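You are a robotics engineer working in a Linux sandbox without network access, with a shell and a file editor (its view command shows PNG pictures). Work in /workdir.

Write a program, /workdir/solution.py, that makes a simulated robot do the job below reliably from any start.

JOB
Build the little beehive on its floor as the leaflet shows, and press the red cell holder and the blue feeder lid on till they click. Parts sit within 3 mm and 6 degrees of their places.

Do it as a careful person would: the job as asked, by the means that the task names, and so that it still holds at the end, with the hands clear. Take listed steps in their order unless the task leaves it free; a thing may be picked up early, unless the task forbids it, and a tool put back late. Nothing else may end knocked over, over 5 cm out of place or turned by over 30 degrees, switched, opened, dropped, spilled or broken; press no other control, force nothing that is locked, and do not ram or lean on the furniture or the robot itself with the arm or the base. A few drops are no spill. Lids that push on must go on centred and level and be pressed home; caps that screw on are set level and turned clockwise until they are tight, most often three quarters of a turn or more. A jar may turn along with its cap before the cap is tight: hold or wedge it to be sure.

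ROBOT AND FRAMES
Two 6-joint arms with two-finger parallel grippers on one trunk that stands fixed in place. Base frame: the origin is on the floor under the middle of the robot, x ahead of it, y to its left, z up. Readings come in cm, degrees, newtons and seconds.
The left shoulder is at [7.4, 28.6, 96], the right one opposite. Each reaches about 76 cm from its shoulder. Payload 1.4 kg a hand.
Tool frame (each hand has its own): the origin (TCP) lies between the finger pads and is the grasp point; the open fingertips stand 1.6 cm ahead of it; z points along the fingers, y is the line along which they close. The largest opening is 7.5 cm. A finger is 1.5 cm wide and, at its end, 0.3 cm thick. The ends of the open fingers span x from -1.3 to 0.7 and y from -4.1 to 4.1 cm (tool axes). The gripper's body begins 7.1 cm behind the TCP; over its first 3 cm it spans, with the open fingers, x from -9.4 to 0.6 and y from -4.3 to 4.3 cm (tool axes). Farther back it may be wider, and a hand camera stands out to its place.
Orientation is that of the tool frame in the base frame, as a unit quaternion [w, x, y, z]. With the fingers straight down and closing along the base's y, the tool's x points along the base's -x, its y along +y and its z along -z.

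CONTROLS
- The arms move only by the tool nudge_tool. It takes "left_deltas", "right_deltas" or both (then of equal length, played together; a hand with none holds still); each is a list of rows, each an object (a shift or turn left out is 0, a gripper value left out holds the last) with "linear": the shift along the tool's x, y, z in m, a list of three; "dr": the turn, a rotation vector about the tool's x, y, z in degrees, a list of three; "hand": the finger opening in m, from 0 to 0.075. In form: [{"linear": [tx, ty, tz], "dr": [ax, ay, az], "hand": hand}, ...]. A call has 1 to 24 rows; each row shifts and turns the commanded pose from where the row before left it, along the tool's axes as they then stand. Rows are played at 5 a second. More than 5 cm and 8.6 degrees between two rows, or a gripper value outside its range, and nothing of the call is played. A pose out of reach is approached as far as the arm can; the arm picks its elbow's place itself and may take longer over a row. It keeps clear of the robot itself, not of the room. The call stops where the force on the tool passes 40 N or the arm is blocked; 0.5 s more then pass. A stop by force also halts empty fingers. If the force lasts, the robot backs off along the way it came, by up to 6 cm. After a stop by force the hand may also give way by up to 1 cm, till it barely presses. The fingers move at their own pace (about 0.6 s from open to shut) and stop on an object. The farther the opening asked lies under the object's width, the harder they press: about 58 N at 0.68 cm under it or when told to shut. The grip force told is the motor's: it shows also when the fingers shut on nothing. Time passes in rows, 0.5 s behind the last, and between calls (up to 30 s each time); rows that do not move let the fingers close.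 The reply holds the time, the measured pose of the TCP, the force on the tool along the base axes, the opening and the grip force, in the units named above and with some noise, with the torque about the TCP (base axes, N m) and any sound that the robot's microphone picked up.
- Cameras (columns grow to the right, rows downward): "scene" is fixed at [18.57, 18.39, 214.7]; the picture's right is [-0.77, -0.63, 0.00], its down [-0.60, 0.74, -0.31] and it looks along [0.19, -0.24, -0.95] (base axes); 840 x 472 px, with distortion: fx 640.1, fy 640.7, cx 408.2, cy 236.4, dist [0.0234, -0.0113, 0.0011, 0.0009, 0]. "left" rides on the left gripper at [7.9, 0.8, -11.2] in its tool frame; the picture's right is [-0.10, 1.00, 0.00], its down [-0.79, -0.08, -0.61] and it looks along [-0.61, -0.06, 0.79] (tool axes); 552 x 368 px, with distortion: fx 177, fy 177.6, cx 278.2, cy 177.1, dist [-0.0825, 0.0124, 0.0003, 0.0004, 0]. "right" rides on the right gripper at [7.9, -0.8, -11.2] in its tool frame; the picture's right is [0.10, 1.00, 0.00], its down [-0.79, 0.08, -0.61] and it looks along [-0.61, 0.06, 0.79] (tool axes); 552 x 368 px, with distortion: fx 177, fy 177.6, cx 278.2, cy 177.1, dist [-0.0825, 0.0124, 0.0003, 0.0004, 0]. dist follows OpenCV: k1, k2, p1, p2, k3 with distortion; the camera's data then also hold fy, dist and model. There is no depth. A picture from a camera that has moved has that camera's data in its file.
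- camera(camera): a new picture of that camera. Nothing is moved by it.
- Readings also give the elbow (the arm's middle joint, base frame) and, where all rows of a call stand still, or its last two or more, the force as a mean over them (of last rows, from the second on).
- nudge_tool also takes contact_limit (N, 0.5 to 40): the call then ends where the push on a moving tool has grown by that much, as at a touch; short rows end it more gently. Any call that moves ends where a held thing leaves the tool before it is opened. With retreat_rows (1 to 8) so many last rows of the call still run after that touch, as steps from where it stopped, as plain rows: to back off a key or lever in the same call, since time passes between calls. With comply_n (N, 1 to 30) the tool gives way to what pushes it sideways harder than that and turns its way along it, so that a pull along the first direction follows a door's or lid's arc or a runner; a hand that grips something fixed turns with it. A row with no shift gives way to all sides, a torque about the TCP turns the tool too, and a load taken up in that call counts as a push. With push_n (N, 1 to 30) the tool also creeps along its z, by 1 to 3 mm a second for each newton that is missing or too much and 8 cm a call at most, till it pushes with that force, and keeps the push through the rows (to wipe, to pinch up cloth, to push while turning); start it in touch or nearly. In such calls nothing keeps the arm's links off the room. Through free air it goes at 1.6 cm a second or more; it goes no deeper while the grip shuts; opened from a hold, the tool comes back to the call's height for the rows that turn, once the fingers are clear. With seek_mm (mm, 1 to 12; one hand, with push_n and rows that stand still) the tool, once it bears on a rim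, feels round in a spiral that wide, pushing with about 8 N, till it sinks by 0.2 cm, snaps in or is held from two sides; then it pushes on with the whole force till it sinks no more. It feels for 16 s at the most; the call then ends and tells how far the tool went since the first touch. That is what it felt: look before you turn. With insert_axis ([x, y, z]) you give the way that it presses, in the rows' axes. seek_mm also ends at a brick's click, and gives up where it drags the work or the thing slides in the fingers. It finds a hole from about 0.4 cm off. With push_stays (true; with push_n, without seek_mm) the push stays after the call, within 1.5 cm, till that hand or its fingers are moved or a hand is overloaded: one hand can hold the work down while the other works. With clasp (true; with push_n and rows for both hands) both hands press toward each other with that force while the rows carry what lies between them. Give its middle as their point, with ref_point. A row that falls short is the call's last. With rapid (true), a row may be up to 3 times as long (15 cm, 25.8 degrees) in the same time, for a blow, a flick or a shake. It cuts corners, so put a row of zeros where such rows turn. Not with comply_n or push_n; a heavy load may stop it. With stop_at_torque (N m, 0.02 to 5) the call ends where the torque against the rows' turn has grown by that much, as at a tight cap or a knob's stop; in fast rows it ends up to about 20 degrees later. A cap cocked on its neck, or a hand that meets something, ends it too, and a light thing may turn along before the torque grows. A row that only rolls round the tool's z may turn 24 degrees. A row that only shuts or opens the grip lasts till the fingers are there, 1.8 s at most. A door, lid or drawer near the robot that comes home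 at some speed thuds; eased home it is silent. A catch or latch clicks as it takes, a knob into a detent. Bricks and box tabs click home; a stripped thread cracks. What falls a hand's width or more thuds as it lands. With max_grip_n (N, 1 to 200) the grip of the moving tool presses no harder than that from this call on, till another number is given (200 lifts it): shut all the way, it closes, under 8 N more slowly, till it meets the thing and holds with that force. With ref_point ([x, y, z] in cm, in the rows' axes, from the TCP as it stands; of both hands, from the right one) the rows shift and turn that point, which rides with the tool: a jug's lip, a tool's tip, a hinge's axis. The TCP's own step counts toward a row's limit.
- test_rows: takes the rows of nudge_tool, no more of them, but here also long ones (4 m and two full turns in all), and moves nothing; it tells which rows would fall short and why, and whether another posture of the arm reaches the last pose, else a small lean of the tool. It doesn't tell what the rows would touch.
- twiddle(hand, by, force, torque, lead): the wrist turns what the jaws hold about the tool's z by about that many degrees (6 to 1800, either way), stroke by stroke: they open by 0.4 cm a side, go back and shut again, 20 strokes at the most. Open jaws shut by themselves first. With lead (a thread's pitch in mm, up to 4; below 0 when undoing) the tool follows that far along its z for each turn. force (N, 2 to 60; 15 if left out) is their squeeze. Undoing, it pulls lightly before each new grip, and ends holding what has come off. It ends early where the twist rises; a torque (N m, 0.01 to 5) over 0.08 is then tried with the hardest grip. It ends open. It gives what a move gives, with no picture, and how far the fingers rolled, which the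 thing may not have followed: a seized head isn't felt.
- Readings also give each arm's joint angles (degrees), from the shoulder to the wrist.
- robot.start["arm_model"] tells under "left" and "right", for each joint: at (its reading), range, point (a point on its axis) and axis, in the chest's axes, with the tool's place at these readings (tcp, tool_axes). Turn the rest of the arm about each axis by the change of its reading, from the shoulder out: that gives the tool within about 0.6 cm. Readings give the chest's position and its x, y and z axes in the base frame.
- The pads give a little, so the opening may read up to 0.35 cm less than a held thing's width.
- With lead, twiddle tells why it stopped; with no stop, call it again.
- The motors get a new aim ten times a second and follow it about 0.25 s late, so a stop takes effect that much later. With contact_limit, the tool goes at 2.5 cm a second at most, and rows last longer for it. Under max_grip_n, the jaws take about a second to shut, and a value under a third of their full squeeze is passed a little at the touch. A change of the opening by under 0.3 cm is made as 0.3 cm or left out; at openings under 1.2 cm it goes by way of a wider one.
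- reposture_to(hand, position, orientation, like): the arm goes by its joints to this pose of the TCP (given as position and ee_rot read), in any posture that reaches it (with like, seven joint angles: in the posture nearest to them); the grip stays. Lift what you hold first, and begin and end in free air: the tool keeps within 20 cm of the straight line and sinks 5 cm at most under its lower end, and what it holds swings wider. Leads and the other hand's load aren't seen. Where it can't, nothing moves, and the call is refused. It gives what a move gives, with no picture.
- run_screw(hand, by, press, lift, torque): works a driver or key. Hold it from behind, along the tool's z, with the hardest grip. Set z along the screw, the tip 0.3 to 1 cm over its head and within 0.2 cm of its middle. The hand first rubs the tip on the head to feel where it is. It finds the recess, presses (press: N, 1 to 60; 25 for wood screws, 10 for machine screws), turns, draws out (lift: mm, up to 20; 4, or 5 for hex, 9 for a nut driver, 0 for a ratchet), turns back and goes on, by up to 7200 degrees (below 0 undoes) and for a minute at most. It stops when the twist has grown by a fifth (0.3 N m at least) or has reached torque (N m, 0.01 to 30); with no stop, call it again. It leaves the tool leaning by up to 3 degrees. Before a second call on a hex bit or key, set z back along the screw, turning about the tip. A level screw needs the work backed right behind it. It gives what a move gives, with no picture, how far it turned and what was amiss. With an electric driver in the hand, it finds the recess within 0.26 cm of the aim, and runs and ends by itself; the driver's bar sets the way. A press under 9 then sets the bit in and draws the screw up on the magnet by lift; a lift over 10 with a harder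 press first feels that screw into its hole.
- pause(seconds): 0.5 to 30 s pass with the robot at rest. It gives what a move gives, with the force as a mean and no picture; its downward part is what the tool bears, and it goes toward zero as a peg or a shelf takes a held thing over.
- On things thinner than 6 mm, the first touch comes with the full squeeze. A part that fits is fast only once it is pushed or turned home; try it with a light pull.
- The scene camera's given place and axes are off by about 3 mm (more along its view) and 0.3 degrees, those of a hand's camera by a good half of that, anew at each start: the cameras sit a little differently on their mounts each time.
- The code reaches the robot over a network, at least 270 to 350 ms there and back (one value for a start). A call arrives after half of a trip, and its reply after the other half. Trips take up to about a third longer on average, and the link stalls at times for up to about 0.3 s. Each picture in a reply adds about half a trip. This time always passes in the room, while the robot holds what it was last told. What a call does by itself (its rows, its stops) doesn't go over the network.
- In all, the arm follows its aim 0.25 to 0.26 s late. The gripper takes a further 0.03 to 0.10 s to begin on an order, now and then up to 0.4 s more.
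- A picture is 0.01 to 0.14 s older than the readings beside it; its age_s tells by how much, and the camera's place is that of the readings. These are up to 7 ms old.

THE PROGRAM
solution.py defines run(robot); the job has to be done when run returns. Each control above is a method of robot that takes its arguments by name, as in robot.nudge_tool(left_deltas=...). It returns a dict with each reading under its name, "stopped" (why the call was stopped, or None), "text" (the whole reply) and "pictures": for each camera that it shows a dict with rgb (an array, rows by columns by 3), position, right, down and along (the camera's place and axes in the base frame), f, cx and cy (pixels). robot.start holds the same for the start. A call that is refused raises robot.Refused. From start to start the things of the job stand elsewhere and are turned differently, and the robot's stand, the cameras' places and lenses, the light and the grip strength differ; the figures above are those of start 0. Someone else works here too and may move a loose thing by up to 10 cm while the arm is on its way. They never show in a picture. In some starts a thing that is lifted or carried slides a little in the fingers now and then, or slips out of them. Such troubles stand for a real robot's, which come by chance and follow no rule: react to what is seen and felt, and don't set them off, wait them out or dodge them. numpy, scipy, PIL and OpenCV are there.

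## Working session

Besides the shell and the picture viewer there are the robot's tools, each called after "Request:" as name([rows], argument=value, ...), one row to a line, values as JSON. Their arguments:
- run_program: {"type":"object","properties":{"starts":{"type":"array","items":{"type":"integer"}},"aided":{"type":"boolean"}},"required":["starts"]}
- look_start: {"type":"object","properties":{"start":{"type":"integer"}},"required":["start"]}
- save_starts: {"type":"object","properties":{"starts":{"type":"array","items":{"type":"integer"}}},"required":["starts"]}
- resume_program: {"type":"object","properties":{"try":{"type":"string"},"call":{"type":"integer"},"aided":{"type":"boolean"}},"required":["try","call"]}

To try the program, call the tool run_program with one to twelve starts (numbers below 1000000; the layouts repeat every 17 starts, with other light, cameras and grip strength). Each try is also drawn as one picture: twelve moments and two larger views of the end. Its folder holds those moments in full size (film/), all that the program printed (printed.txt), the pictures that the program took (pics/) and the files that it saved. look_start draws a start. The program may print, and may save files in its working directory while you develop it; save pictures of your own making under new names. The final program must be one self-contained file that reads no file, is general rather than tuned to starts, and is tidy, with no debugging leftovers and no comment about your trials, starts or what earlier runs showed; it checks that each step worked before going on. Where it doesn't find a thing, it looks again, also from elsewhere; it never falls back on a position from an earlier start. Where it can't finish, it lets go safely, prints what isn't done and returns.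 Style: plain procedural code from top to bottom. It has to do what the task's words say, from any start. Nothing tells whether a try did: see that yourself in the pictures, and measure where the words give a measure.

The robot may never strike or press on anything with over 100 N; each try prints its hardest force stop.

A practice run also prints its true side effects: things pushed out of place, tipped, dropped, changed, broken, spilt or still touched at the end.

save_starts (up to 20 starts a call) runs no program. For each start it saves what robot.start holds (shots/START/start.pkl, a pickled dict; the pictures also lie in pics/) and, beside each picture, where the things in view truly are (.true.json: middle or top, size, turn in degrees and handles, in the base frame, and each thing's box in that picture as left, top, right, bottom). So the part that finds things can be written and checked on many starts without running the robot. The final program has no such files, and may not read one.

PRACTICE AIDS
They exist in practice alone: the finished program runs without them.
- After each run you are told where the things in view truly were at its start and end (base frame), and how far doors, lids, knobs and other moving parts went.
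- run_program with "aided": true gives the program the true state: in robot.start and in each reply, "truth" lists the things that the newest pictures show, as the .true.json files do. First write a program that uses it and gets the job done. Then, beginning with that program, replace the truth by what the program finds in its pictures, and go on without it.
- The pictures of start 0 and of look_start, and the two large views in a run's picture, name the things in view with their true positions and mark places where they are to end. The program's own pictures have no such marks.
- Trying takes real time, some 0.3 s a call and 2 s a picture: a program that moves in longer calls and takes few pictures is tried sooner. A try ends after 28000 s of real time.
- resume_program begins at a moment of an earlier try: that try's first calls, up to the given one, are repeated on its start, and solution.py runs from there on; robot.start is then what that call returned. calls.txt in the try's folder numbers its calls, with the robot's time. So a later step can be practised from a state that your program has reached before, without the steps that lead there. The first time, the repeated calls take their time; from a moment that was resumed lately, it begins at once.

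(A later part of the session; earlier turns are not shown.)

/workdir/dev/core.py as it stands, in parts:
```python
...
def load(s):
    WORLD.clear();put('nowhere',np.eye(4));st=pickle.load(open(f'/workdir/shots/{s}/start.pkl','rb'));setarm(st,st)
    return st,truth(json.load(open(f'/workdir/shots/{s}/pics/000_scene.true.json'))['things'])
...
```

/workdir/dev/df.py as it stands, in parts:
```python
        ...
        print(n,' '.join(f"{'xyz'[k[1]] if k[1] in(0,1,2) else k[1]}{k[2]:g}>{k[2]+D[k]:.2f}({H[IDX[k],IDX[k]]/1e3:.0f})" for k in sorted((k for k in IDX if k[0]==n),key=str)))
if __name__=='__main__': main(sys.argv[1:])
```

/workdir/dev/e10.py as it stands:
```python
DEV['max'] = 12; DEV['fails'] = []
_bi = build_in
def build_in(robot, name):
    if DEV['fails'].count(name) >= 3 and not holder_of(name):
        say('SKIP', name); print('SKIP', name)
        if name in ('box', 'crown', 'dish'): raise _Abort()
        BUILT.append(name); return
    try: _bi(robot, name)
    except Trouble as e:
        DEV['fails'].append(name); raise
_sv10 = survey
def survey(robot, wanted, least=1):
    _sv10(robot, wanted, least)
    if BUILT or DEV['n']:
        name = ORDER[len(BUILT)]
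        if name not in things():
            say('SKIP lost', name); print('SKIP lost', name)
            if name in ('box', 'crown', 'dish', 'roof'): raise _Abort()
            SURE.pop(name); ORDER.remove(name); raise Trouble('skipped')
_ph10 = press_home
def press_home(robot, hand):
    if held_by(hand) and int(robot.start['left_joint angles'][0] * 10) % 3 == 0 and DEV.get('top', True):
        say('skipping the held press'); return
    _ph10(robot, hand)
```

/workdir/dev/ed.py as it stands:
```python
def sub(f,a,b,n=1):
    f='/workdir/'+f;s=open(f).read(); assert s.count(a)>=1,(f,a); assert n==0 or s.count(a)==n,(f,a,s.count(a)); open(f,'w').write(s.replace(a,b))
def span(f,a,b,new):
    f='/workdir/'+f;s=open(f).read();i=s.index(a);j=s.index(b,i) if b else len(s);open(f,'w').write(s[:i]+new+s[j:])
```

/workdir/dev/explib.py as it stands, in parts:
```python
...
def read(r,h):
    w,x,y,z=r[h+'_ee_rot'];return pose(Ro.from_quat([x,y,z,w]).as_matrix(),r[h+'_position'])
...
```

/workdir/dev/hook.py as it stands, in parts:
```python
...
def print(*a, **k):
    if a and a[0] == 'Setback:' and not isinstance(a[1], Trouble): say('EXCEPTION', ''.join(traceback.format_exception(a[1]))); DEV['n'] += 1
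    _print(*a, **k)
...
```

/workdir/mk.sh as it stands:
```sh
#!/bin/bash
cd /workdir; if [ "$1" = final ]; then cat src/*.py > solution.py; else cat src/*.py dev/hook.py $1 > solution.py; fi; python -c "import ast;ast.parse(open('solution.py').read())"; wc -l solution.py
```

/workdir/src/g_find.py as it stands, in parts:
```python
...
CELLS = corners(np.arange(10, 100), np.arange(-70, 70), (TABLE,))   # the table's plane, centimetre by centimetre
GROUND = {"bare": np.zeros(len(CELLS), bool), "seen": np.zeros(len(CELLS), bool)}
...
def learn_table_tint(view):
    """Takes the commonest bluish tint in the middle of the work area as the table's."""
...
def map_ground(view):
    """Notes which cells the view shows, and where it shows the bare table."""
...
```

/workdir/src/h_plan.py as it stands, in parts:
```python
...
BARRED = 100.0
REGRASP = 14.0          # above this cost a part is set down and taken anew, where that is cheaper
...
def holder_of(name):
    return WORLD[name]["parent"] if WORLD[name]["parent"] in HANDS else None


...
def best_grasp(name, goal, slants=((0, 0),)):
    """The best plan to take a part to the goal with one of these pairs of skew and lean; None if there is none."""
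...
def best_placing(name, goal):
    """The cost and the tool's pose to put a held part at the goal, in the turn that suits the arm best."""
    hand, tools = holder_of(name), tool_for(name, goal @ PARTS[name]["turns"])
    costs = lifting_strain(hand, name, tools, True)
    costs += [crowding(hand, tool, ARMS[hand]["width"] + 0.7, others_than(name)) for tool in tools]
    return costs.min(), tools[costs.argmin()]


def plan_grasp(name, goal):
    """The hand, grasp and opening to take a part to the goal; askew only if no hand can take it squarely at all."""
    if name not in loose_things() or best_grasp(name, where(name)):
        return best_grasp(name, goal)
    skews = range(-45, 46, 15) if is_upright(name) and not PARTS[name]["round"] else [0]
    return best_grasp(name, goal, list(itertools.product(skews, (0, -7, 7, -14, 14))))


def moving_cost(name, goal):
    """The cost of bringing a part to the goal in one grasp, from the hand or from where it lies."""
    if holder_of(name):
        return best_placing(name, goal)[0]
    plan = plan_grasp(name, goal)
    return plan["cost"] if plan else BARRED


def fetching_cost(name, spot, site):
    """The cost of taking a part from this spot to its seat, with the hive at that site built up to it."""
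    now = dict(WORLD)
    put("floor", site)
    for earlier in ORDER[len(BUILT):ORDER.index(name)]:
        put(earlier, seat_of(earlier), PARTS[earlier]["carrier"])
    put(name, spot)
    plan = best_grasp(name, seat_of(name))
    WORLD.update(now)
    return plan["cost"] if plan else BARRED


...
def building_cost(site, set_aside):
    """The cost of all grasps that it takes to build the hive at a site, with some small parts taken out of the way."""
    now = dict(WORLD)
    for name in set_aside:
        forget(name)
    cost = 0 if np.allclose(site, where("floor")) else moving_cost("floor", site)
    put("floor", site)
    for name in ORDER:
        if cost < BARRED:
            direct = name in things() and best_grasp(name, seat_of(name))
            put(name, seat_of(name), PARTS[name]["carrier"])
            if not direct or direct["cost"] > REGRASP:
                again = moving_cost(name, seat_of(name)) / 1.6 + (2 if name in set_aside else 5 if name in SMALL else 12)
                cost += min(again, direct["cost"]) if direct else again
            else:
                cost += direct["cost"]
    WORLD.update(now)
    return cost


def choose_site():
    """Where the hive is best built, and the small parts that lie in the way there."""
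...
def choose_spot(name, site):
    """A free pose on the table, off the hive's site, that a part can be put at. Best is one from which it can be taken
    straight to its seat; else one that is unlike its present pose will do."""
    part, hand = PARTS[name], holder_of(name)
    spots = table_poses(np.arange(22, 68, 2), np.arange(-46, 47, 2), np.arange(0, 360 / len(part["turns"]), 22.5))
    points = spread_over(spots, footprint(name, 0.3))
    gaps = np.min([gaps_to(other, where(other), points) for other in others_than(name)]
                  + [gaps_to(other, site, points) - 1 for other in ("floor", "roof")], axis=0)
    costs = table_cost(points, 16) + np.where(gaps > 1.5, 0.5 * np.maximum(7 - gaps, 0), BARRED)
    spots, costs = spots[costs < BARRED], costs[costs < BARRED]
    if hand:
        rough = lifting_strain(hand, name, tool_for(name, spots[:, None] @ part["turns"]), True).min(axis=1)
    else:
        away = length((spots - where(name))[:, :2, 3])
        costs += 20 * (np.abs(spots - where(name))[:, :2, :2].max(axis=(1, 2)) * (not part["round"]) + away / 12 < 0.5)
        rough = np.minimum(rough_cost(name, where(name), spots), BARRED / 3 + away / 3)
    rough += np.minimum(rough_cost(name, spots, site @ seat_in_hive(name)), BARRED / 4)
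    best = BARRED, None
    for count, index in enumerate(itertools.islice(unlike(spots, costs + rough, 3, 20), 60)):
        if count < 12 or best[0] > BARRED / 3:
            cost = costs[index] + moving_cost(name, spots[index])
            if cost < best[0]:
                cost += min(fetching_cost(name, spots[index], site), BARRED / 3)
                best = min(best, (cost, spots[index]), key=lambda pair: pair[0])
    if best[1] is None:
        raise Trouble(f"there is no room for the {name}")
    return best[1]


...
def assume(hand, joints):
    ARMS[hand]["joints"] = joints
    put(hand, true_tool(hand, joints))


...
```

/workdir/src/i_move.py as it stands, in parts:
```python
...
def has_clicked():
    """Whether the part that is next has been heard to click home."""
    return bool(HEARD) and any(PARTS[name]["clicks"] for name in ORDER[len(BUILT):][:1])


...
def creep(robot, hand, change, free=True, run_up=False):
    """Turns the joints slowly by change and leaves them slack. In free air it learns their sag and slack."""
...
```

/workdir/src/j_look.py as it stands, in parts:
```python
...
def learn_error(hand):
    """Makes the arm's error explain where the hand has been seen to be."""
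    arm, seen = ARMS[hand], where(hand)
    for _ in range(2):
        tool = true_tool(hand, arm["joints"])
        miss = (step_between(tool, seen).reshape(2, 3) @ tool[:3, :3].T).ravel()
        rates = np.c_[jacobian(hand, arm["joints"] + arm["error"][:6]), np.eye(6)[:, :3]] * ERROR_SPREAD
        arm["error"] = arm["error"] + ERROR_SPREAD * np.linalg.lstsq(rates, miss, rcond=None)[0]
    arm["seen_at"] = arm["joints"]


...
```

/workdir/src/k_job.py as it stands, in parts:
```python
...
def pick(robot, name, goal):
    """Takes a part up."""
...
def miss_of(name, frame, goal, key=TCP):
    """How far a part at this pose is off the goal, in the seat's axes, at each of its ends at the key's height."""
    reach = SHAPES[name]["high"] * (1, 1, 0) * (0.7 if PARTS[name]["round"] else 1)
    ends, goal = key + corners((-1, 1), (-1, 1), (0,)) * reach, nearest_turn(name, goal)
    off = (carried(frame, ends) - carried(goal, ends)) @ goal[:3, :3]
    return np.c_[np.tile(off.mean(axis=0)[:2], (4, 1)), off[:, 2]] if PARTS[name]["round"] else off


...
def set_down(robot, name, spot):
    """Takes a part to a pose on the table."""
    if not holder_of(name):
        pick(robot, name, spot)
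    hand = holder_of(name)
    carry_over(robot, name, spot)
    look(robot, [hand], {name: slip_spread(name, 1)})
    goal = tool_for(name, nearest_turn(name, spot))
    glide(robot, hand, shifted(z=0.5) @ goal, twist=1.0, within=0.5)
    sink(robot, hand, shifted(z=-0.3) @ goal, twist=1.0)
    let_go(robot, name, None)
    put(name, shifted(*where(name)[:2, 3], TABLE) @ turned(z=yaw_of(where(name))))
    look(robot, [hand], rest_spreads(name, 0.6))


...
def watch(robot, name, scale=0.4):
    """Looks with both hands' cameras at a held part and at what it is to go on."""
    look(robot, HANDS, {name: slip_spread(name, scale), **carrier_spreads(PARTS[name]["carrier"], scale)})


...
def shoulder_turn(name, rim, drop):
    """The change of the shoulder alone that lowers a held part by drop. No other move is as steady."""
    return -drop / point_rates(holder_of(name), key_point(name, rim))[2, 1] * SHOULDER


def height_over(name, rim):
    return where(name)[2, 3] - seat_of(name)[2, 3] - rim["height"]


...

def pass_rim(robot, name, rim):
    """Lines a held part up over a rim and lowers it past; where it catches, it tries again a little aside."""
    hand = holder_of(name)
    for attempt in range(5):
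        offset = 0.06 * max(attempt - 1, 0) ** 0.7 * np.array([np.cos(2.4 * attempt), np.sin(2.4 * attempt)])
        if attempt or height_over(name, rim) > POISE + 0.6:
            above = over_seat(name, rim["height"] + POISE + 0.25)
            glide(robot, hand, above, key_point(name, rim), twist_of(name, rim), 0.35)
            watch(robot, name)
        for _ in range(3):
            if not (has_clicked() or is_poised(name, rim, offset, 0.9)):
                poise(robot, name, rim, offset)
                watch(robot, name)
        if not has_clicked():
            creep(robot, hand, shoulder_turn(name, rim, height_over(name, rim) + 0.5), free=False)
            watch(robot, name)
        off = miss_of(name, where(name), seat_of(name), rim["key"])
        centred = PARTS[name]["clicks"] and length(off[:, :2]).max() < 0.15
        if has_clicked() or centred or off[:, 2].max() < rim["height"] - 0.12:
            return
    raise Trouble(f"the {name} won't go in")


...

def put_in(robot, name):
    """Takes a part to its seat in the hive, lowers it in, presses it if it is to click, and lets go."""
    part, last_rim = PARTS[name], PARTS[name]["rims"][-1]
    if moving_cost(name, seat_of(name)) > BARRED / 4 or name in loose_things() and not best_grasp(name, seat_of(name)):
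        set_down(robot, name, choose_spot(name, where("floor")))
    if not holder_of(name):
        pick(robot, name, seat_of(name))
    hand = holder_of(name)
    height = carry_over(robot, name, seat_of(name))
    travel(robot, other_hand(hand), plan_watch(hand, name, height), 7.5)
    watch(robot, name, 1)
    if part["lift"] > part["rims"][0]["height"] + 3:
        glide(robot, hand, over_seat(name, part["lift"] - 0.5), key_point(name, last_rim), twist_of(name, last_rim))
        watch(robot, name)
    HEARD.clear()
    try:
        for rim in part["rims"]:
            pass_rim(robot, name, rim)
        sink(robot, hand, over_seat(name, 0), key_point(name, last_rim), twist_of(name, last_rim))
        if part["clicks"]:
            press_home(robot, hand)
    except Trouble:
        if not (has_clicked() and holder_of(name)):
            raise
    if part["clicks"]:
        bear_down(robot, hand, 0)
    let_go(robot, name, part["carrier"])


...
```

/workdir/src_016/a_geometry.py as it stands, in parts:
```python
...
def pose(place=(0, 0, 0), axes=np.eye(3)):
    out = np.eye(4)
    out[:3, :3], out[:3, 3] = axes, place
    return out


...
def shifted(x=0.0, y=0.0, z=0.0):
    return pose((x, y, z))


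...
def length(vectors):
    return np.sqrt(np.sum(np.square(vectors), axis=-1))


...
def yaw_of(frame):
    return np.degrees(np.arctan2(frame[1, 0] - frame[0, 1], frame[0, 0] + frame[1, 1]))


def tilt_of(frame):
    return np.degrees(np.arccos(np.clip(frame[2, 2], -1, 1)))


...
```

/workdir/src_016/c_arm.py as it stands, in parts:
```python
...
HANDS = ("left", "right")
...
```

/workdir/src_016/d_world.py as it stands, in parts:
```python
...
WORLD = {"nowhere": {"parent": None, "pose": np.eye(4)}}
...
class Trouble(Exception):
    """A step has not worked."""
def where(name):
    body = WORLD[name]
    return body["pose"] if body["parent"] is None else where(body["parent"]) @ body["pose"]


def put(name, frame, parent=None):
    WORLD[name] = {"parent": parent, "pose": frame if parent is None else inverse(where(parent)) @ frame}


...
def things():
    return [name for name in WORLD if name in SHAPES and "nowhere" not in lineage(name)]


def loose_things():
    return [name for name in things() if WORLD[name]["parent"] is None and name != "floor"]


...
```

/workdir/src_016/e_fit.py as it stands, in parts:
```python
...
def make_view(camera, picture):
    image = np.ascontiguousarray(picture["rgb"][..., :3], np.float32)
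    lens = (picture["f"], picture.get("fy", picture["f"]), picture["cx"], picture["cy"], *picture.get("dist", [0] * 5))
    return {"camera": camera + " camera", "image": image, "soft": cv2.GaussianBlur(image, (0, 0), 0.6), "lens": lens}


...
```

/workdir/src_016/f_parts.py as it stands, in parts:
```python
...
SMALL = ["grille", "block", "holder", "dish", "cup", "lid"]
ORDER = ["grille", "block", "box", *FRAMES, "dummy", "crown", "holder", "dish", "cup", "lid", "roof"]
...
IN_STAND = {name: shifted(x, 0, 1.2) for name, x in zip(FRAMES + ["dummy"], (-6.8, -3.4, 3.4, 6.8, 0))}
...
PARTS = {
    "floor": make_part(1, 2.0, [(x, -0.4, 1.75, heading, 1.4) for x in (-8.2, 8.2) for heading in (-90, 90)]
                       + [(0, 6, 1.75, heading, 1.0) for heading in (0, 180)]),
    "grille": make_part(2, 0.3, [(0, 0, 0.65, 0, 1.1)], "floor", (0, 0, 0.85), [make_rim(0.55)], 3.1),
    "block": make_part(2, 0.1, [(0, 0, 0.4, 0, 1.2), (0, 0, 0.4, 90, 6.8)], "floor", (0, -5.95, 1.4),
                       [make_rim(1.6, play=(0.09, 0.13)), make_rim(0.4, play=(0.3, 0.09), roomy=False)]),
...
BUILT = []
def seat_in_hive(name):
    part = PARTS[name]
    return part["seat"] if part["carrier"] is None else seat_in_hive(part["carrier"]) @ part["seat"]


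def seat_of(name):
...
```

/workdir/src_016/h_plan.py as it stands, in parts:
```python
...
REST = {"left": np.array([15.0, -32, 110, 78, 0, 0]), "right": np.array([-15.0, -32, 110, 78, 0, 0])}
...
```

```bash
cd /workdir && cat src/g_find.py && cat dev/mock.py
```

```text
# ------------------------------------------------------------------------------------------------------ finding things
# A tint is (log red/green, log blue/green, log brightness), less that of the table. A colour runs from shade to light.

COLOURS = {"table": ((0.0, 0.0, -0.7), (0.0, 0.0, 0.2)), "grey": ((0.14, -0.16, -0.5), (0.11, -0.09, 0.5)),
           "pine": ((0.36, -0.56, 0.1), (0.17, -0.26, 0.38)), "brown": ((0.52, -0.95, -1.2), (0.33, -0.42, -0.1)),
           "dark": ((0.55, -0.6, -1.8), (0.36, -0.25, -0.4)), "yellow": ((0.33, -1.3, -0.8), (0.19, -0.6, 0.25)),
           "sage": ((0.03, -0.43, -1.0), (0.04, -0.3, 0.25)), "green": ((-0.66, -0.7, -1.1), (-0.3, -0.42, 0.0)),
           "red": ((1.05, -0.2, -0.7), (0.55, -0.08, 0.05)), "blue": ((-0.38, 0.26, -0.6), (-0.13, 0.11, 0.15))}
PAINT = {"floor": ["brown"], "grille": ["grey"], "block": ["yellow"], "box": ["sage"], "dummy": ["dark"],
         "crown": ["pine"], "holder": ["red"], "dish": ["grey"], "cup": ["green"], "lid": ["blue"], "roof": ["grey"],
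         "leaflet": ["grey"], "sheet": ["grey", "pine"], "stand": ["pine", "brown", "dark", "yellow"],
         **dict.fromkeys(FRAMES, ["pine", "yellow", "brown"])}
TABLE_TINT = {}
CELLS = corners(np.arange(10, 100), np.arange(-70, 70), (TABLE,))   # the table's plane, centimetre by centimetre
GROUND = {"bare": np.zeros(len(CELLS), bool), "seen": np.zeros(len(CELLS), bool)}


def tint_of(colours):
    logs = np.log(np.maximum(colours, 0) + 10)
    return np.stack([logs[..., 0] - logs[..., 1], logs[..., 2] - logs[..., 1], logs.mean(axis=-1)], axis=-1)


def values_at(image, pixels):
    rows, columns = image.shape[:2]
    return image[np.clip(np.rint(pixels[..., 1]).astype(int), 0, rows - 1),
                 np.clip(np.rint(pixels[..., 0]).astype(int), 0, columns - 1)]


def learn_table_tint(view):
    """Takes the commonest bluish tint in the middle of the work area as the table's."""
    points = corners(np.arange(35, 70), np.arange(-40, 40), (TABLE,))
    pixels, inside = project(view, points)
    tints = tint_of(values_at(view["soft"], pixels[inside & ~robot_hides(view["camera"], points)]))
    blueness = tints[:, 1] - tints[:, 0]
    tint = np.median(tints[blueness >= np.percentile(blueness, 75)], axis=0)
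    TABLE_TINT[view["camera"]] = np.median(tints[np.argsort(length((tints - tint)[:, :2]))[:len(tints) // 3]], axis=0)


def shares_of(view, colours):
    """For colours in a view: the share of each of COLOURS."""
    tints = (tint_of(colours) - TABLE_TINT[view["camera"]]).astype(np.float32)
    likely = []
    for ends in np.array(list(COLOURS.values()), np.float32):
        width = 0.035 + 0.1 * length(ends.mean(axis=0)[:2])
        scale = np.array([width, width, 0.3], np.float32)
        away, run = (tints - ends[0]) / scale, (ends[1] - ends[0]) / scale
        away -= np.clip(away @ run / (run @ run), 0, 1)[..., None] * run
        likely.append((1 + np.sum(away * away, axis=-1) / 6) ** -4.5 / width ** 1.5)
    return np.stack(likely, axis=-1) / (sum(likely) + 0.15)[..., None]


def colour_shares(view):
    if "shares" not in view:
        view["shares"] = shares_of(view, view["soft"])
    return view["shares"]


def map_ground(view):
    """Notes which cells the view shows, and where it shows the bare table."""
    pixels, inside = project(view, CELLS)
    seen = inside & ~robot_hides(view["camera"], CELLS) & ~things_hide(view["camera"], CELLS, things())
    GROUND["seen"] |= seen
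    GROUND["bare"] |= seen & (values_at(colour_shares(view), pixels)[:, 0] > 0.6)
    solid = cv2.morphologyEx(GROUND["bare"].reshape(90, -1).astype(np.uint8), cv2.MORPH_OPEN, np.ones((3, 3)))
    patches = cv2.connectedComponents(cv2.dilate(solid, np.ones((9, 9))))[1][solid > 0]
    GROUND["outline"] = ConvexHull(CELLS[solid.ravel() > 0][patches == np.bincount(patches).argmax(), :2]).equations


def off_table(points):
    """How far the points lie outside the part of the table that has been seen; below zero inside."""
    return np.max(points[..., :2] @ GROUND["outline"][:, :2].T + GROUND["outline"][:, 2], axis=-1)


def points_inside(shape):
    points = RANDOM.uniform(shape["low"], shape["high"], (3000, 3))
    return points[depth_outside(shape, points) < -0.05][:120]


SOLIDS = {name: points_inside(shape) for name, shape in SHAPES.items()}


def paint_of(name):
    return np.isin(list(COLOURS), PAINT[name]).astype(np.float32)


def family(name):
    return [other for other in things() if name in lineage(other)]


def top_samples(name):
    """Points on top of a thing and of what it carries, with their paints, and pairs of low and high points just beside
    it. They are given in the base's axes, from the point on the table under its origin."""
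    members = family(name)
    extent = np.vstack([carried(where(member), SHAPES[member]["points"]) for member in members])[:, :2]
    across, along = (np.arange(low - 1.5, high + 1.5, 0.25) for low, high in zip(extent.min(axis=0), extent.max(axis=0)))
    grid = corners(across, along, (TABLE,))
    sky = where(name)[:3, 3] + 5000 * UP
    hits = np.array([first_hit(SHAPES[member], into(where(member), sky), into(where(member), grid)) for member in members])
    height = np.maximum((sky[2] - TABLE) * (1 - hits.min(axis=0)), 0).astype(np.float32).reshape(len(across), -1)
    near, far = (cv2.dilate(height, cv2.getStructuringElement(cv2.MORPH_ELLIPSE, (size, size))) for size in (5, 7))
    core = RANDOM.permutation(np.flatnonzero(cv2.erode(height, np.ones((3, 3))) > 0))[:60]
    ring = RANDOM.permutation(np.flatnonzero(~binary_fill_holes(near) & (far > 0)))[:40]
    grid -= (*where(name)[:2, 3], TABLE)
    heights = height.ravel()[core] * (RANDOM.uniform(0.2, 1, len(core)) if name == "box" else 1)
    return (grid[core] + np.outer(heights, UP), np.array([paint_of(members[i]) for i in hits.argmin(axis=0)[core]]),
            np.array([grid[ring], grid[ring] + np.outer(far.ravel()[ring], UP)]))


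def open_pixels(view, names):
    """A map of where the picture shows neither the robot nor these things."""
    fx, fy, cx, cy, *distortion = view["lens"]
    rows, columns = view["image"].shape[:2]
    pixels = corners(np.arange(1.5, rows, 4), np.arange(1.5, columns, 4), (0,))[:, None, 1::-1].copy()
    rays = cv2.undistortPoints(pixels, np.array([[fx, 0, cx], [0, fy, cy], [0, 0, 1]]), np.array(distortion, float))
    eye = where(view["camera"])
    rays = np.c_[rays[:, 0], np.ones(len(rays))] @ eye[:3, :3].T
    points = eye[:3, 3] + rays * np.minimum((eye[2, 3] - TABLE) / np.maximum(-rays[:, 2], 1e-6), 400)[:, None]
    hidden = robot_hides(view["camera"], points) | things_hide(view["camera"], points, names)
    return ~cv2.resize(hidden.reshape(len(np.arange(1.5, rows, 4)), -1).astype(np.uint8), (columns, rows)).astype(bool)


def colour_match(view, shown, samples, places):
    """For each place (x, y, turn): how well the colours on and beside the thing fit, and what share of it shows."""
    core, paints, ring = samples
    points, count = np.vstack([core, *ring]), len(core)
    flat = (points[:, :2] @ (1, 1j)) * np.exp(1j * np.radians(places[:, 2:])) + places[:, :2] @ [[1], [1j]]
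    pixels, inside = project(view, np.dstack([flat.real, flat.imag, 0 * flat.real + points[:, 2] + TABLE]))
    seen, shares = inside & values_at(shown, pixels), values_at(colour_shares(view), pixels)
    on = np.sum(np.sum(shares[:, :count] * paints, axis=-1) * seen[:, :count], axis=1) / (seen[:, :count].sum(axis=1) + 1)
    beside = 0.7 * shares[:, count:] @ paints.mean(axis=0) + 0.3 * (1 - shares[:, count:, 0])
    beside = np.where(seen[:, count:], beside, 0.15).reshape(len(places), 2, -1)
    return on - beside.min(axis=1).mean(axis=1), seen[:, :count].mean(axis=1)


def joint_match(views, shown, samples, places):
    """The colour match over several views; what shows only a little counts for less."""
    match, share = np.transpose([colour_match(*pair, samples, places) for pair in zip(views, shown)], (1, 0, 2))
    return np.sum(match * share, axis=0) / np.maximum(share.sum(axis=0), 0.7)


def candidates(views, shown, name, samples):
    """The places (x, y, turn) on the table that the colours speak for, for a thing that lies as it does now."""
    size = length(SHAPES[name]["high"] - SHAPES[name]["low"])
    spacing = min(0.5 + size / 12, 2.5)
    span = 1 if is_round(name) else 180 if is_upright(name) and name not in ("floor", "crown", "stand") else 360
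    if name == "leaflet":
        places = corners(np.arange(50, 100, spacing), np.arange(-40, 25, spacing), (-100, -90, -80))
    else:
        places = corners(np.arange(12, 95, spacing), np.arange(-62, 56, spacing), np.arange(0, span, 22.5))
        places = places[off_table(places) < 3 - size / 5]
    few = samples[0][:16], samples[1][:16], samples[2][:, :6]
    places = places[np.argsort(-joint_match(views, shown, few, places))[:800]]
    for noise in (0.5, 0.4, 0.3, 0.2, 0.1):
        places = places[np.argsort(-joint_match(views, shown, samples, places))[:100]]
        steps = RANDOM.normal(size=(7, len(places), 3)) * (spacing, spacing, 110 * spacing / size) * noise
        places = np.vstack([places, *(places + steps)])
    scores = joint_match(views, shown, samples, places)
    chosen = []
    for place in places[np.argsort(-scores)[:np.sum(scores > max(0.1, 0.6 * scores.max()))]]:
        if len(chosen) < 3 and all(length((place - other)[:2]) > 2 or abs(wrapped(place[2] - other[2], span)) > 12
                                   for other in chosen):
            chosen.append(place)
    return chosen + [place + 180 * UP for place in chosen[:1] if span == 360]


def is_upright(name):
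    return tilt_of(where(name)) < 10


def is_round(name):
    return name in PARTS and PARTS[name]["round"] and is_upright(name)


def table_spread(name, shift, turn):
    """The spread of a thing that rests on the table."""
    if not is_upright(name):
        return np.array([shift] * 3 + [turn / 2] * 3)
    return np.array([shift, shift, 1e-3, 1e-3, 1e-3, 1e-3 if is_round(name) else turn])


def overall(fit, names=None):
    """The share of these bodies' edge points that a fit has matched."""
    counts, shares = np.transpose([fit[name] for name in names or fit])
    return counts @ shares / (counts.sum() + 4)


def search(views, name, rest, places=()):
    """Looks for a thing that lies as in the pose rest, at these places or all over the table. Returns a score and the
    best pose."""
    rest = shifted(*-rest[:2, 3]) @ rest
    put(name, rest)
    members, samples = family(name), top_samples(name)
    shown = [open_pixels(view, [other for other in things() if other not in members]) for view in views]
    best = 0.0, rest
    for x, y, turn in places or candidates(views, shown, name, samples):
        put(name, shifted(x, y) @ turned(z=turn) @ rest)
        for share in (1.0, 0.4):
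            lock_on(views, members, name, table_spread(name, 0.6 * share, 5 * share))
        fit = refine(views, members, {name: table_spread(name, 0.5, 4)}, {name: where(name)})
        place = np.array([[*where(name)[:2, 3], yaw_of(where(name) @ inverse(rest))]])
        score = joint_match(views, shown, samples, place)[0] * overall(fit)
        best = max(best, (score, where(name)), key=lambda pair: pair[0])
    return best


def aim_by_colour(view, hand):
    """Turns a hand about its camera till the known things and the bare table show in their colours."""
    loose = [name for name in things() if WORLD[name]["parent"] is None]
    samples = [top_samples(name) for name in loose]
    ground = CELLS[RANDOM.permutation(np.flatnonzero(GROUND["bare"] & (np.abs(CELLS[:, 1]) < 50)))[:400]]
    points = np.vstack([ground] + [core + (*where(name)[:2, 3], TABLE) for name, (core, _, _) in zip(loose, samples)])
    paints = np.vstack([np.tile(np.eye(len(COLOURS))[0], (len(ground), 1))] + [sample[1] for sample in samples])
    keep = ~things_hide(view["camera"], points + 0.1 * UP, things())
    eye, shown = where(view["camera"]), open_pixels(view, [])
    local, paints = into(eye, points[keep]), paints[keep]
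    turns = np.zeros((1, 3))
    for noise, count in ((3.5, 1500), (1.0, 30), (0.4, 30)):
        turns = (turns[:, None] + RANDOM.normal(size=(len(turns), count, 3)) * noise).reshape(-1, 3)
        pixels, inside = project(view, carried(eye, local @ Rotation.from_rotvec(turns, degrees=True).as_matrix()))
        match = np.sum(values_at(colour_shares(view), pixels) * paints, axis=-1)
        scores = np.where(inside & values_at(shown, pixels), match, 0.55).mean(axis=1)
        turns = turns[np.argsort(-scores)[:15]]
    put(hand, eye @ turned(*turns[0]) @ inverse(WORLD[view["camera"]]["pose"]))
import sys,os,pickle,json
sys.path.insert(0,'/workdir/dev');os.chdir('/tmp')
import core
exec(compile(open('/workdir/solution.py').read(),'solution.py','exec'))
s=int(sys.argv[1]);st,log=pickle.load(open(f'/workdir/runs/008_start{s}/log.pkl','rb'));P=log[1][1]
class R:
    Refused=KeyError
    def __init__(q): q.start=st;q.T={h:read_tool(st,h) for h in HANDS};q.o={h:7.5 for h in HANDS};q.t=0
    def rep(q):
        r={'stopped':None,'text':'t: click'*any(f.name=='press_on_top' for f in traceback.extract_stack())*any(f.name=='press_home' for f in traceback.extract_stack()),'t':q.t,'chest position':[0,0,96],'chest axes':np.eye(3)}
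        for h in HANDS:
            T=q.T[h];j=joints_for(h,T);side=1 if h=='right' else -1
            r.update({h+'_position':T[:3,3],h+'_ee_rot':np.roll(Rotation.from_matrix(T[:3,:3]).as_quat(),1),h+'_opening':q.o[h],h+'_contact_force':0,h+'_grasp_force':0,h+'_joint angles':np.insert(j*[side,1,1,1,side,side]+[0,0,0,0,90,0],2,0)})
        return r
    def nudge_tool(q,**k):
        for h in HANDS:
            rows=k.get(h+'_deltas',[]);assert len(rows)<=24
            for row in rows:
                assert length(np.array(row['linear']))<=.05 and length(np.array(row['dr']))<=8.6,row
                q.T[h]=q.T[h]@stepped(np.r_[np.array(row['linear'])*100,row['dr']]);q.t+=.2
                if 'hand' in row: q.o[h]=row['hand']*100 or W[0]
        q.t+=.85;return q.rep()
    def test_rows(q,**k):
        assert all(len(v)<=24 for v in k.values());return {'text':''}
    def reposture_to(q,**k): return q.rep()
    def camera(q,camera): q.t+=.5;return {'pictures':{camera:P[camera]}}
W=[0];_pg=plan_grasp
def plan_grasp(n,g):
    p=_pg(n,g)
    if p: W[0]=p['width']
    return p
_sv=survey
def survey(r,n,l=1):
    global fit_views
    SURVEY[:]=[(15,-25,110,75,0,0)];_sv(r,n);print(missing_things());f=fit_views
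    def fit_views(v,sp,b=1):
        a=_state();fit=f(v,sp);WORLD.update(a[0]);[ARMS[h].update(a[1][h]) for h in HANDS];return fit
    globals()['evidence']=lambda *a:1
DEV['max']=1
SLACK*=0.01;SAG*=0
_run(Spy(R()));print(DEV['call'],DEV['t'])
```

```bash
cd /workdir && cat > /tmp/e1.py <<'EOF'
import sys; sys.path.insert(0,'/workdir/dev')
from ed import *
sub('src/k_job.py','''    if moving_cost(name, seat_of(name)) > BARRED / 4 or name in loose_things() and not best_grasp(name, seat_of(name)):
        set_down(robot, name, choose_spot(name, where("floor")))
    if not holder_of(name):
        pick(robot, name, seat_of(name))
    hand = holder_of(name)
''','''    take_for_seat(robot, name)
    hand = holder_of(name)
''')
sub('src/k_job.py','''def put_in(robot, name):''','''def take_for_seat(robot, name):
    """Takes a part up for its seat. Where no grasp suits both places well, it is first set down elsewhere."""
    for _ in range(3):
        cost = seating_cost(name)
        spot = None if cost < REGRASP else choose_spot(name, where("floor"))
        if spot is None or cost < min(fetching_cost(name, spot, where("floor")) + 6, BARRED / 2):
            break
        set_down(robot, name, spot)
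    if not holder_of(name):
        pick(robot, name, seat_of(name))


def put_in(robot, name):''')
sub('src/k_job.py','''        if not has_clicked():
            creep(robot, hand, shoulder_turn(name, rim, height_over(name, rim) + 0.5), free=False)
            watch(robot, name)
        off = miss_of(name, where(name), seat_of(name), rim["key"])
        centred = PARTS[name]["clicks"] and length(off[:, :2]).max() < 0.15
        if has_clicked() or centred or off[:, 2].max() < rim["height"] - 0.12:
            return
''','''        for _ in range(2):
            if not has_clicked():
                creep(robot, hand, shoulder_turn(name, rim, max(height_over(name, rim), 0) + 0.5), free=False)
                watch(robot, name)
            if has_clicked() or is_past(name, rim):
                return
''')
sub('src/k_job.py','''def pass_rim(robot, name, rim):''','''def is_past(name, rim):
    """Whether a part has gone in. One that has to be pressed in need only be centred."""
    off = miss_of(name, where(name), seat_of(name), rim["key"])
    return off[:, 2].max() < rim["height"] - 0.12 or PARTS[name]["clicks"] and length(off[:, :2]).max() < 0.15


def pass_rim(robot, name, rim):''')
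sub('src/k_job.py','''    """Takes a part to a pose on the table."""
''','''    """Takes a part to a pose on the table."""
    if spot is None:
        raise Trouble(f"there is no room for the {name}")
''')
sub('src/h_plan.py','''    if best[1] is None:
        raise Trouble(f"there is no room for the {name}")
    return best[1]
''','''    return best[1]
''')
sub('src/h_plan.py','''    straight to its seat; else one that is unlike its present pose will do."""''','''    straight to its seat; else one that is unlike its present pose will do. None if there is no such pose."""''')
sub('src/h_plan.py','''def fetching_cost(name, spot, site):
    """The cost of taking a part from this spot to its seat, with the hive at that site built up to it."""
    now = dict(WORLD)
''','''def seating_cost(name):
    """The cost of bringing a part to its seat in one square grasp."""
    if holder_of(name):
        return best_placing(name, seat_of(name))[0]
    plan = best_grasp(name, seat_of(name))
    return plan["cost"] if plan else BARRED


def fetching_cost(name, spot, site):
    """The cost of taking a part from this spot to its seat, with the hive at that site built up to it."""
    if name not in ORDER:
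        return 0
    now = dict(WORLD)
''')
sub('src/h_plan.py','''    put(name, spot)
    plan = best_grasp(name, seat_of(name))
    WORLD.update(now)
    return plan["cost"] if plan else BARRED
''','''    put(name, spot)
    cost = seating_cost(name)
    WORLD.update(now)
    return cost
''')
sub('src/h_plan.py','''            direct = name in things() and best_grasp(name, seat_of(name))
            put(name, seat_of(name), PARTS[name]["carrier"])
            if not direct or direct["cost"] > REGRASP:
                again = moving_cost(name, seat_of(name)) / 1.6 + (2 if name in set_aside else 5 if name in SMALL else 12)
                cost += min(again, direct["cost"]) if direct else again
            else:
                cost += direct["cost"]
''','''            direct = seating_cost(name) if name in things() else BARRED
            put(name, seat_of(name), PARTS[name]["carrier"])
            regrasp = 2 if name in set_aside else 5 if name in SMALL else 12
            cost += direct if direct < REGRASP else min(direct, seating_cost(name) / 1.6 + regrasp)
''')
s=open('/workdir/dev/e10.py').read()
open('/workdir/dev/e10.py','w').write(s[:s.index('_ph10 = press_home')])
EOF
python /tmp/e1.py; cat dev/core.py | head -70
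```

```text
import sys,glob,pickle,json,time
sys.path.insert(0,'/workdir/dev')
for f in sorted(glob.glob('/workdir/src/*.py')): exec(compile(open(f).read(),f,'exec'))
np.set_printoptions(precision=2,suppress=True,linewidth=170)
TN={'hive floor':'floor','floor grille':'grille','entrance block':'block','brood box':'box','dummy board':'dummy','crown board':'crown','feeder dish':'dish','feeder cup':'cup','hive roof':'roof','queen cell holder':'holder','feeder lid':'lid','frame stand':'stand'}
def truth(th):
    out={};k=0
    for t in th:
        n=TN.get(t['name'])
        if t['name']=='comb frame': k+=1;n=f'frame {k}'
        if n is None: continue
        out[n]=shifted(*t['centre'][:2],t['foot_top_z'][0])@turned(z=t['yaw'])@shifted(y=1.5*(n=='floor'))
    return out
def draw(view,names,sc=2,flip=True):
    im=cv2.resize(view['image'].astype(np.uint8)[...,::-1],None,fx=sc,fy=sc,interpolation=cv2.INTER_CUBIC)
    for n,(p,a) in visible_edges(view,names).items():
        for u in project(view,carried(where(n),p))[0]:
            cv2.circle(im,tuple(np.rint(((u+.5)*sc-.5)*8).astype(int).tolist()),5,(255,0,255),-1,cv2.LINE_AA,3)
    return np.ascontiguousarray(im[::-1,::-1]) if flip and 'scene' not in view['camera'] else im
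def save(ims,nc,name='s'):
    H=max(i.shape[0] for i in ims);W=max(i.shape[1] for i in ims)
    ims=[np.pad(i,((0,H-i.shape[0]),(0,W-i.shape[1]),(0,0))) for i in ims]
    while len(ims)%nc: ims.append(ims[0]*0)
    cv2.imwrite(f'/workdir/v/{name}.png',np.vstack([np.hstack(ims[i:i+nc]) for i in range(0,len(ims),nc)]))
def setarm(r,st):
    for h in HANDS:
        ARMS[h].update(joints=read_joints(r,h),opening=r[h+'_opening']);put(h,tool_at(h,ARMS[h]['joints']))
        WORLD[h+' camera']={'parent':h,'pose':inverse(tool_at(h,read_joints(st,h)))@camera_pose(st['pictures'][h])}
    put('scene camera',camera_pose(st['pictures']['scene']))
def plot(series,title='',W=300,H=220):
    im=np.full((H,W,3),255,np.uint8);lo=min(np.min(s) for s in series);hi=max(np.max(s) for s in series)+1e-6;n=max(len(s) for s in series)
    for s,c in zip(series,[(0,0,0),(0,0,255),(255,0,0),(0,160,0),(200,0,200),(0,140,255)]):
        P=np.c_[10+np.arange(len(s))*(W-20)/max(1,n-1),H-10-(np.array(s)-lo)/(hi-lo)*(H-35)].astype(np.int32)
        cv2.polylines(im,[P],False,c,1,cv2.LINE_AA)
        for p in P: cv2.circle(im,tuple(p.tolist()),1,c,-1)
    cv2.putText(im,f'{title} {lo:.2f}..{hi:.2f}',(5,15),0,.45,(0,0,0),1);cv2.rectangle(im,(0,0),(W-1,H-1),(128,128,128));return im
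def load(s):
    WORLD.clear();put('nowhere',np.eye(4));st=pickle.load(open(f'/workdir/shots/{s}/start.pkl','rb'));setarm(st,st)
    return st,truth(json.load(open(f'/workdir/shots/{s}/pics/000_scene.true.json'))['things'])
import copy
_LOGS={}
def getlog(run):
    if run not in _LOGS: _LOGS[run]=pickle.load(open(f'/workdir/runs/{run}/log.pkl','rb'))
    return _LOGS[run]
def looks(run): return [e for e in getlog(run) if e[0]=='look']
def restore(run,call,after=True):
    e=next(e for e in looks(run) if e[1]>=call);W,A=copy.deepcopy(e[4 if after else 3])[:2]
    WORLD.clear();WORLD.update(W)
    if len(e[3])>2: TABLE_TINT.update(e[4][2]);BUILT[:]=e[4][3]
    for g in getlog(run):
        if g[0]=='ground' and g[1]<=e[1]+3: GROUND.update(g[2])
    for h in HANDS: ARMS[h].clear();ARMS[h].update(A[h])
    V=[]
    for c,cam,meta in e[2]:
        f=picfile(run,c);assert cam in f;V.append(make_view(cam,{**meta,'rgb':cv2.imread(f)[...,::-1]}))
    return V,e
def crop(view,point,half=60,sc=5,names=None):
    u=np.rint(project(view,np.array([point],float))[0][0]).astype(int);out=[]
    for ns in ([],) if names is None else ([],names):
        im=np.pad(draw(view,ns,sc,False),((300*sc,)*2,(300*sc,)*2,(0,0)));x,y=(np.clip(u,-150,700)+300)*sc
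        im=im[y-half*sc*3//4:y+half*sc*3//4,x-half*sc:x+half*sc];out.append(np.ascontiguousarray(im[::-1,::-1]) if 'scene' not in view['camera'] else im)
    return out

_PF={}
def picfile(run,c):
    if run not in _PF:
        calls=[p[0] for e in looks(run) for p in e[2]]+[e[1] for e in getlog(run) if e[0]=='pic']
        allc=[int(l.split()[0]) for l in open(f'/workdir/runs/{run}/calls.txt') if l.split()[-1]=='camera' or 'camera' in l]
        fs=sorted((f for f in glob.glob(f'/workdir/runs/{run}/pics/*.png') if '/000_' not in f),key=lambda f:int(f.split('/')[-1].split('_')[0]))
        _PF[run]=dict(zip(allc[::-1],fs[::-1]))
```

```bash
cd /workdir && cat > dev/tp.py <<'EOF'
from core import *
def setw(s):
    st,T=load(s);BUILT.clear()
    if 'stand' not in T: T['stand']=T['dummy']@shifted(z=-1.2)
    put('stand',T['stand'])
    for n,p in T.items(): put(n,p,'stand' if n in IN_STAND else None)
    v=make_view('scene',st['pictures']['scene']);learn_table_tint(v);GROUND['bare'][:]=0;map_ground(v)
    for h in HANDS:
        u=make_view(h,st['pictures'][h]);learn_table_tint(u);map_ground(u)
    GROUND['bare']|=(CELLS[:,0]>T['grille'][0,3]-4)&(CELLS[:,0]<62)&(abs(CELLS[:,1])<40)
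    for h in HANDS: assume(h,REST[h])
    return T
def whole(tag):
    t=time.time();site,way=choose_site();out=[f'{tag} site {site[0,3]:.0f},{site[1,3]:.0f},{yaw_of(site):.0f} {time.time()-t:.0f}s']
    for n in way:
        p=choose_spot(n,site);out.append(f'{n[:2]}>'+('None' if p is None else f'{p[0,3]:.0f},{p[1,3]:.0f}'))
        if p is not None: put(n,p)
    g=plan_grasp('floor',site);out.append('floor '+(f"{g['hand'][0]}{g['cost']:.0f} sl{g['slant']}" if g else 'X'));put('floor',site)
    for n in ORDER:
        seat=site@seat_in_hive(n)
        for _ in range(3):
            cost=seating_cost(n);p=None if cost<REGRASP else choose_spot(n,site)
            if p is None or cost<min(fetching_cost(n,p,site)+6,BARRED/2): break
            g=plan_grasp(n,p);out.append(f'[{n} {cost:.0f}->{p[0,3]:.0f},{p[1,3]:.0f},{yaw_of(p):.0f} c{g["cost"]:.0f} sl{g["slant"]}]');put(n,p)
        g=plan_grasp(n,seat)
        out.append(n[:2]+':'+(f"{g['hand'][0]}{g['cost']:.0f}/{180-tilt_of(g['grasp']):.0f}" if g else 'X'))
        put(n,seat,PARTS[n]['carrier']);BUILT.append(n)
    print(' '.join(out),f'{time.time()-t:.0f}s',flush=True)
if __name__=='__main__':
  for s in map(int,sys.argv[1:]):
    T=setw(s);whole(s)
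EOF
cd dev; export OMP_NUM_THREADS=1 OPENBLAS_NUM_THREADS=1; (python tp.py 0 1 2 3 4 5 6 7 8 > /tmp/a.txt 2>&1 &  python tp.py 9 10 11 12 13 14 15 16 > /tmp/b.txt 2>&1; wait); cat /tmp/a.txt /tmp/b.txt
```

```text
0 site 40,-8,0 13s gr>38,30 bl>30,-28 di>66,30 floor r1 sl0 gr:l3/15 bl:r1/7 bo:r1/30 fr:r5/15 fr:r1/15 fr:r1/15 fr:r1/22 du:r5/22 cr:r2/22 ho:r1/15 di:l2/38 cu:r1/15 li:l3/22 ro:l4/45 21s
1 site 42,-6,-90 10s gr>54,36 di>56,2 ho>52,-38 floor r3 sl0 gr:l1/22 bl:l2/22 bo:r1/38 fr:r5/22 fr:r2/22 fr:r1/15 fr:r0/15 du:r4/15 cr:l3/30 ho:r1/8 di:r4/45 cu:r3/8 li:l2/22 ro:l3/45 17s
2 site 42,-4,120 15s gr>50,16 bl>46,30 cu>54,-22 ho>46,24 floor r2 sl0 gr:l1/22 bl:l1/22 bo:r0/15 fr:r5/15 fr:r1/15 fr:r1/15 fr:r1/15 du:r5/15 cr:l3/15 ho:l1/15 di:r1/15 cu:r1/15 li:l4/30 ro:l4/52 29s
3 site 36,-6,-90 12s gr>38,42 bl>44,12 di>60,8 ho>64,-38 floor r1 sl0 gr:l2/22 bl:l3/22 bo:r0/8 fr:r7/8 fr:r2/8 fr:r2/0 fr:r1/0 du:r4/0 cr:l6/15 ho:r3/30 di:l1/38 cu:l1/22 li:l2/15 ro:l2/38 20s
4 site 44,-12,-75 13s gr>52,32 di>30,26 ho>28,-12 floor r1 sl0 gr:l2/38 bl:r1/15 bo:r0/8 fr:r5/15 fr:r1/15 fr:r1/15 fr:r1/15 du:r4/15 cr:r2/15 ho:r1/15 di:l3/30 cu:r2/30 li:l4/30 ro:l2/52 23s
5 site 36,-6,-30 12s gr>66,38 bl>38,8 di>28,34 ho>48,-18 floor r0 sl0 gr:l5/38 bl:r3/8 bo:r0/8 fr:r6/0 fr:r3/0 fr:r2/8 fr:r1/8 du:r5/8 cr:l2/15 ho:r1/8 di:l1/15 cu:r2/38 li:l2/15 ro:l2/30 18s
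6 site 38,-2,0 13s gr>50,38 bl>50,-24 di>46,12 floor l1 sl0 gr:l1/8 bl:r2/22 bo:r1/30 fr:r5/15 fr:r2/15 fr:r2/15 fr:r1/22 du:r5/22 cr:l3/15 ho:r1/15 di:l1/7 cu:r1/22 li:l2/15 ro:l2/30 21s
7 site 50,-12,-75 10s bl>32,-46 ho>30,-36 floor r1 sl0 gr:r1/15 bl:r1/0 bo:r1/30 fr:r5/30 fr:r1/22 fr:r1/22 fr:r1/22 du:r4/22 cr:r3/15 ho:r2/15 di:r2/22 cu:r1/22 li:l6/38 ro:l4/60 14s
8 site 44,-4,-90 5s gr>56,-24 bl>58,-40 di>36,14 ho>46,-40 floor r3 sl0 gr:r2/15 bl:r1/22 bo:r2/45 fr:r6/30 fr:r2/22 fr:r1/22 fr:r1/22 du:r4/15 cr:l2/30 ho:r1/15 di:l1/22 cu:r1/22 li:l2/22 [roof 100->62,26,0 c15 sl37] ro:l2/45 14s
9 site 50,-6,-80 12s floor r1 sl0 gr:r2/15 [block 100->30,-4,23 c8 sl0] bl:r2/7 bo:r0/22 fr:r6/30 fr:r2/30 fr:r2/30 fr:r1/22 du:r5/22 cr:r4/30 ho:r8/30 di:l2/38 cu:r4/22 li:l3/30 ro:l4/52 16s
10 site 36,-4,-90 13s gr>42,34 bl>50,-16 di>28,44 floor l1 sl0 gr:l2/15 bl:r2/22 bo:r0/8 fr:r7/15 fr:r2/8 fr:r2/8 fr:r1/8 du:r4/8 cr:l2/15 ho:r1/8 di:l1/7 cu:r3/15 li:l2/15 ro:l3/38 20s
11 site 50,-14,-45 11s gr>64,26 bl>36,-44 ho>58,-30 floor r2 sl0 gr:l2/45 bl:r1/0 bo:r2/45 fr:r5/22 fr:r1/22 fr:r1/22 fr:r1/30 du:r4/30 cr:r2/30 ho:r3/15 di:r1/15 cu:r2/22 li:l5/38 [roof 100->60,18,0 c11 sl30] ro:l3/52 23s
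12 site 42,-6,-90 8s gr>52,32 bl>38,30 di>34,36 cu>34,-40 ho>60,40 floor r1 sl0 gr:l1/22 bl:l2/15 bo:r1/30 fr:r5/22 fr:r1/22 fr:r1/15 fr:r0/15 du:r4/15 cr:l3/30 ho:l3/30 di:l1/22 cu:r1/22 li:l2/22 ro:l2/45 22s
13 site 38,-6,-30 20s gr>44,18 floor r1 sl0 gr:l2/15 bl:r2/22 bo:r0/0 fr:r5/8 fr:r2/8 fr:r2/8 fr:r1/8 du:r5/15 cr:l3/22 ho:r2/22 di:r2/22 cu:r1/22 li:l2/23 ro:l2/30 25s
14 site 34,-4,-90 14s gr>50,4 bl>42,-24 di>42,34 ho>42,-40 floor r1 sl0 gr:l2/22 bl:r3/15 bo:r0/0 fr:r8/8 fr:r3/8 fr:r2/0 fr:r1/0 du:r4/0 cr:l4/8 ho:r1/8 di:l1/7 cu:l2/30 li:l2/0 ro:l2/30 21s
15 site 46,-6,180 10s gr>56,32 bl>38,44 ho>56,24 floor r2 sl0 gr:l2/30 bl:l1/22 bo:r1/30 fr:r8/45 fr:r3/38 fr:r2/30 fr:r1/22 du:r4/15 cr:l2/38 ho:l2/22 di:r2/30 cu:r2/22 li:l5/38 [roof 100->58,20,158 c16 sl37] ro:l3/45 18s
16 site 38,-6,90 10s gr>66,40 bl>32,-42 di>54,32 ho>32,-22 floor r2 sl0 gr:l2/38 bl:r1/0 bo:r3/30 fr:r5/8 fr:r1/8 fr:r1/15 fr:r1/15 du:r4/15 cr:l2/22 ho:r3/8 di:l2/38 cu:r3/30 li:l4/30 ro:l2/38 20s
```

```bash
cd /workdir && cat dev/d11.py; cat dev/d12.py; sed -i "s/'text':'t: click'\*any(f.name=='press_on_top' for f in traceback.extract_stack())\*any/'text':'t: click'*any/" dev/mock.py; ./mk.sh dev/e10.py; export OMP_NUM_THREADS=1 OPENBLAS_NUM_THREADS=1; time python dev/mock.py 4
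```

```text
from core import *
V,e=restore('016_start11',505)
print({n:(where(n)[:2,3].round(1).tolist(),round(yaw_of(where(n)))) for n in things() if WORLD[n]['parent'] is None},BUILT)
print(seat_of('crown'),best_grasp('crown',where('crown')))
for h in HANDS:
    print(h,'start',grasp_strain(h,'crown',where('crown')).round(0));print('seat',grasp_strain(h,'crown',seat_of('crown')).round(0))
P=PARTS['crown']
print('room',np.array([hand_room(where('crown')@g,2.3,things()) for g in P['grasps']]))
print('room',np.array([hand_room(seat_of('crown')@g,2.0,others_than('crown')) for g in P['grasps']]))
ims=[draw(v,things(),1) for v in V[:1]]
g=np.zeros((90,140,3),np.uint8);g[...,1]=GROUND['bare'].reshape(90,-1)*200;g[...,0]=GROUND['seen'].reshape(90,-1)*120;g[...,2]=(off_table(CELLS)<0).reshape(90,-1)*120
ims.append(cv2.resize(g[::-1,::-1],None,fx=5,fy=5,interpolation=0));save(ims,2)
V,e=restore('016_start1',80)
print({n:(where(n)[:2,3].round(1).tolist(),round(yaw_of(where(n)))) for n in things() if WORLD[n]['parent'] is None},BUILT)
site,w=choose_site();print(site,w);P=PARTS['floor']
for h in HANDS:
    print(h,'start',grasp_strain(h,'floor',where('floor')).round(0).reshape(6,-1));print('seat',grasp_strain(h,'floor',site).round(0).reshape(6,-1))
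print('room',np.array([hand_room(where('floor')@g,2.3,things()) for g in P['grasps']]).reshape(6,-1))
print('room',np.array([hand_room(site@g,2.0,others_than('floor')) for g in P['grasps']]).reshape(6,-1))
from core import *
import os,core
for run in sorted(os.listdir('/workdir/runs')):
    if run[:3] not in ('012','013','014','016'): continue
    try: Ls=looks(run)
    except Exception: continue
    T={}
    for e in Ls: T.update(truth(e[7]))
    if 'floor' in T: print(run,len(Ls[-1][4][3]) if len(Ls[-1][4])>3 else '',{n:(into(T['floor'],T[n][:3,3])[:2].round(1).tolist(),round(yaw_of(inverse(T['floor'])@T[n]))) for n in ('block','box','dummy','crown','holder','dish') if n in T})
    core._LOGS.clear()
2145 solution.py
['roof']
[]
Setback: the roof won't go in
[]
797 1331.8500000000952
real	4m23.185s
user	4m20.559s
sys	0m1.822s
```

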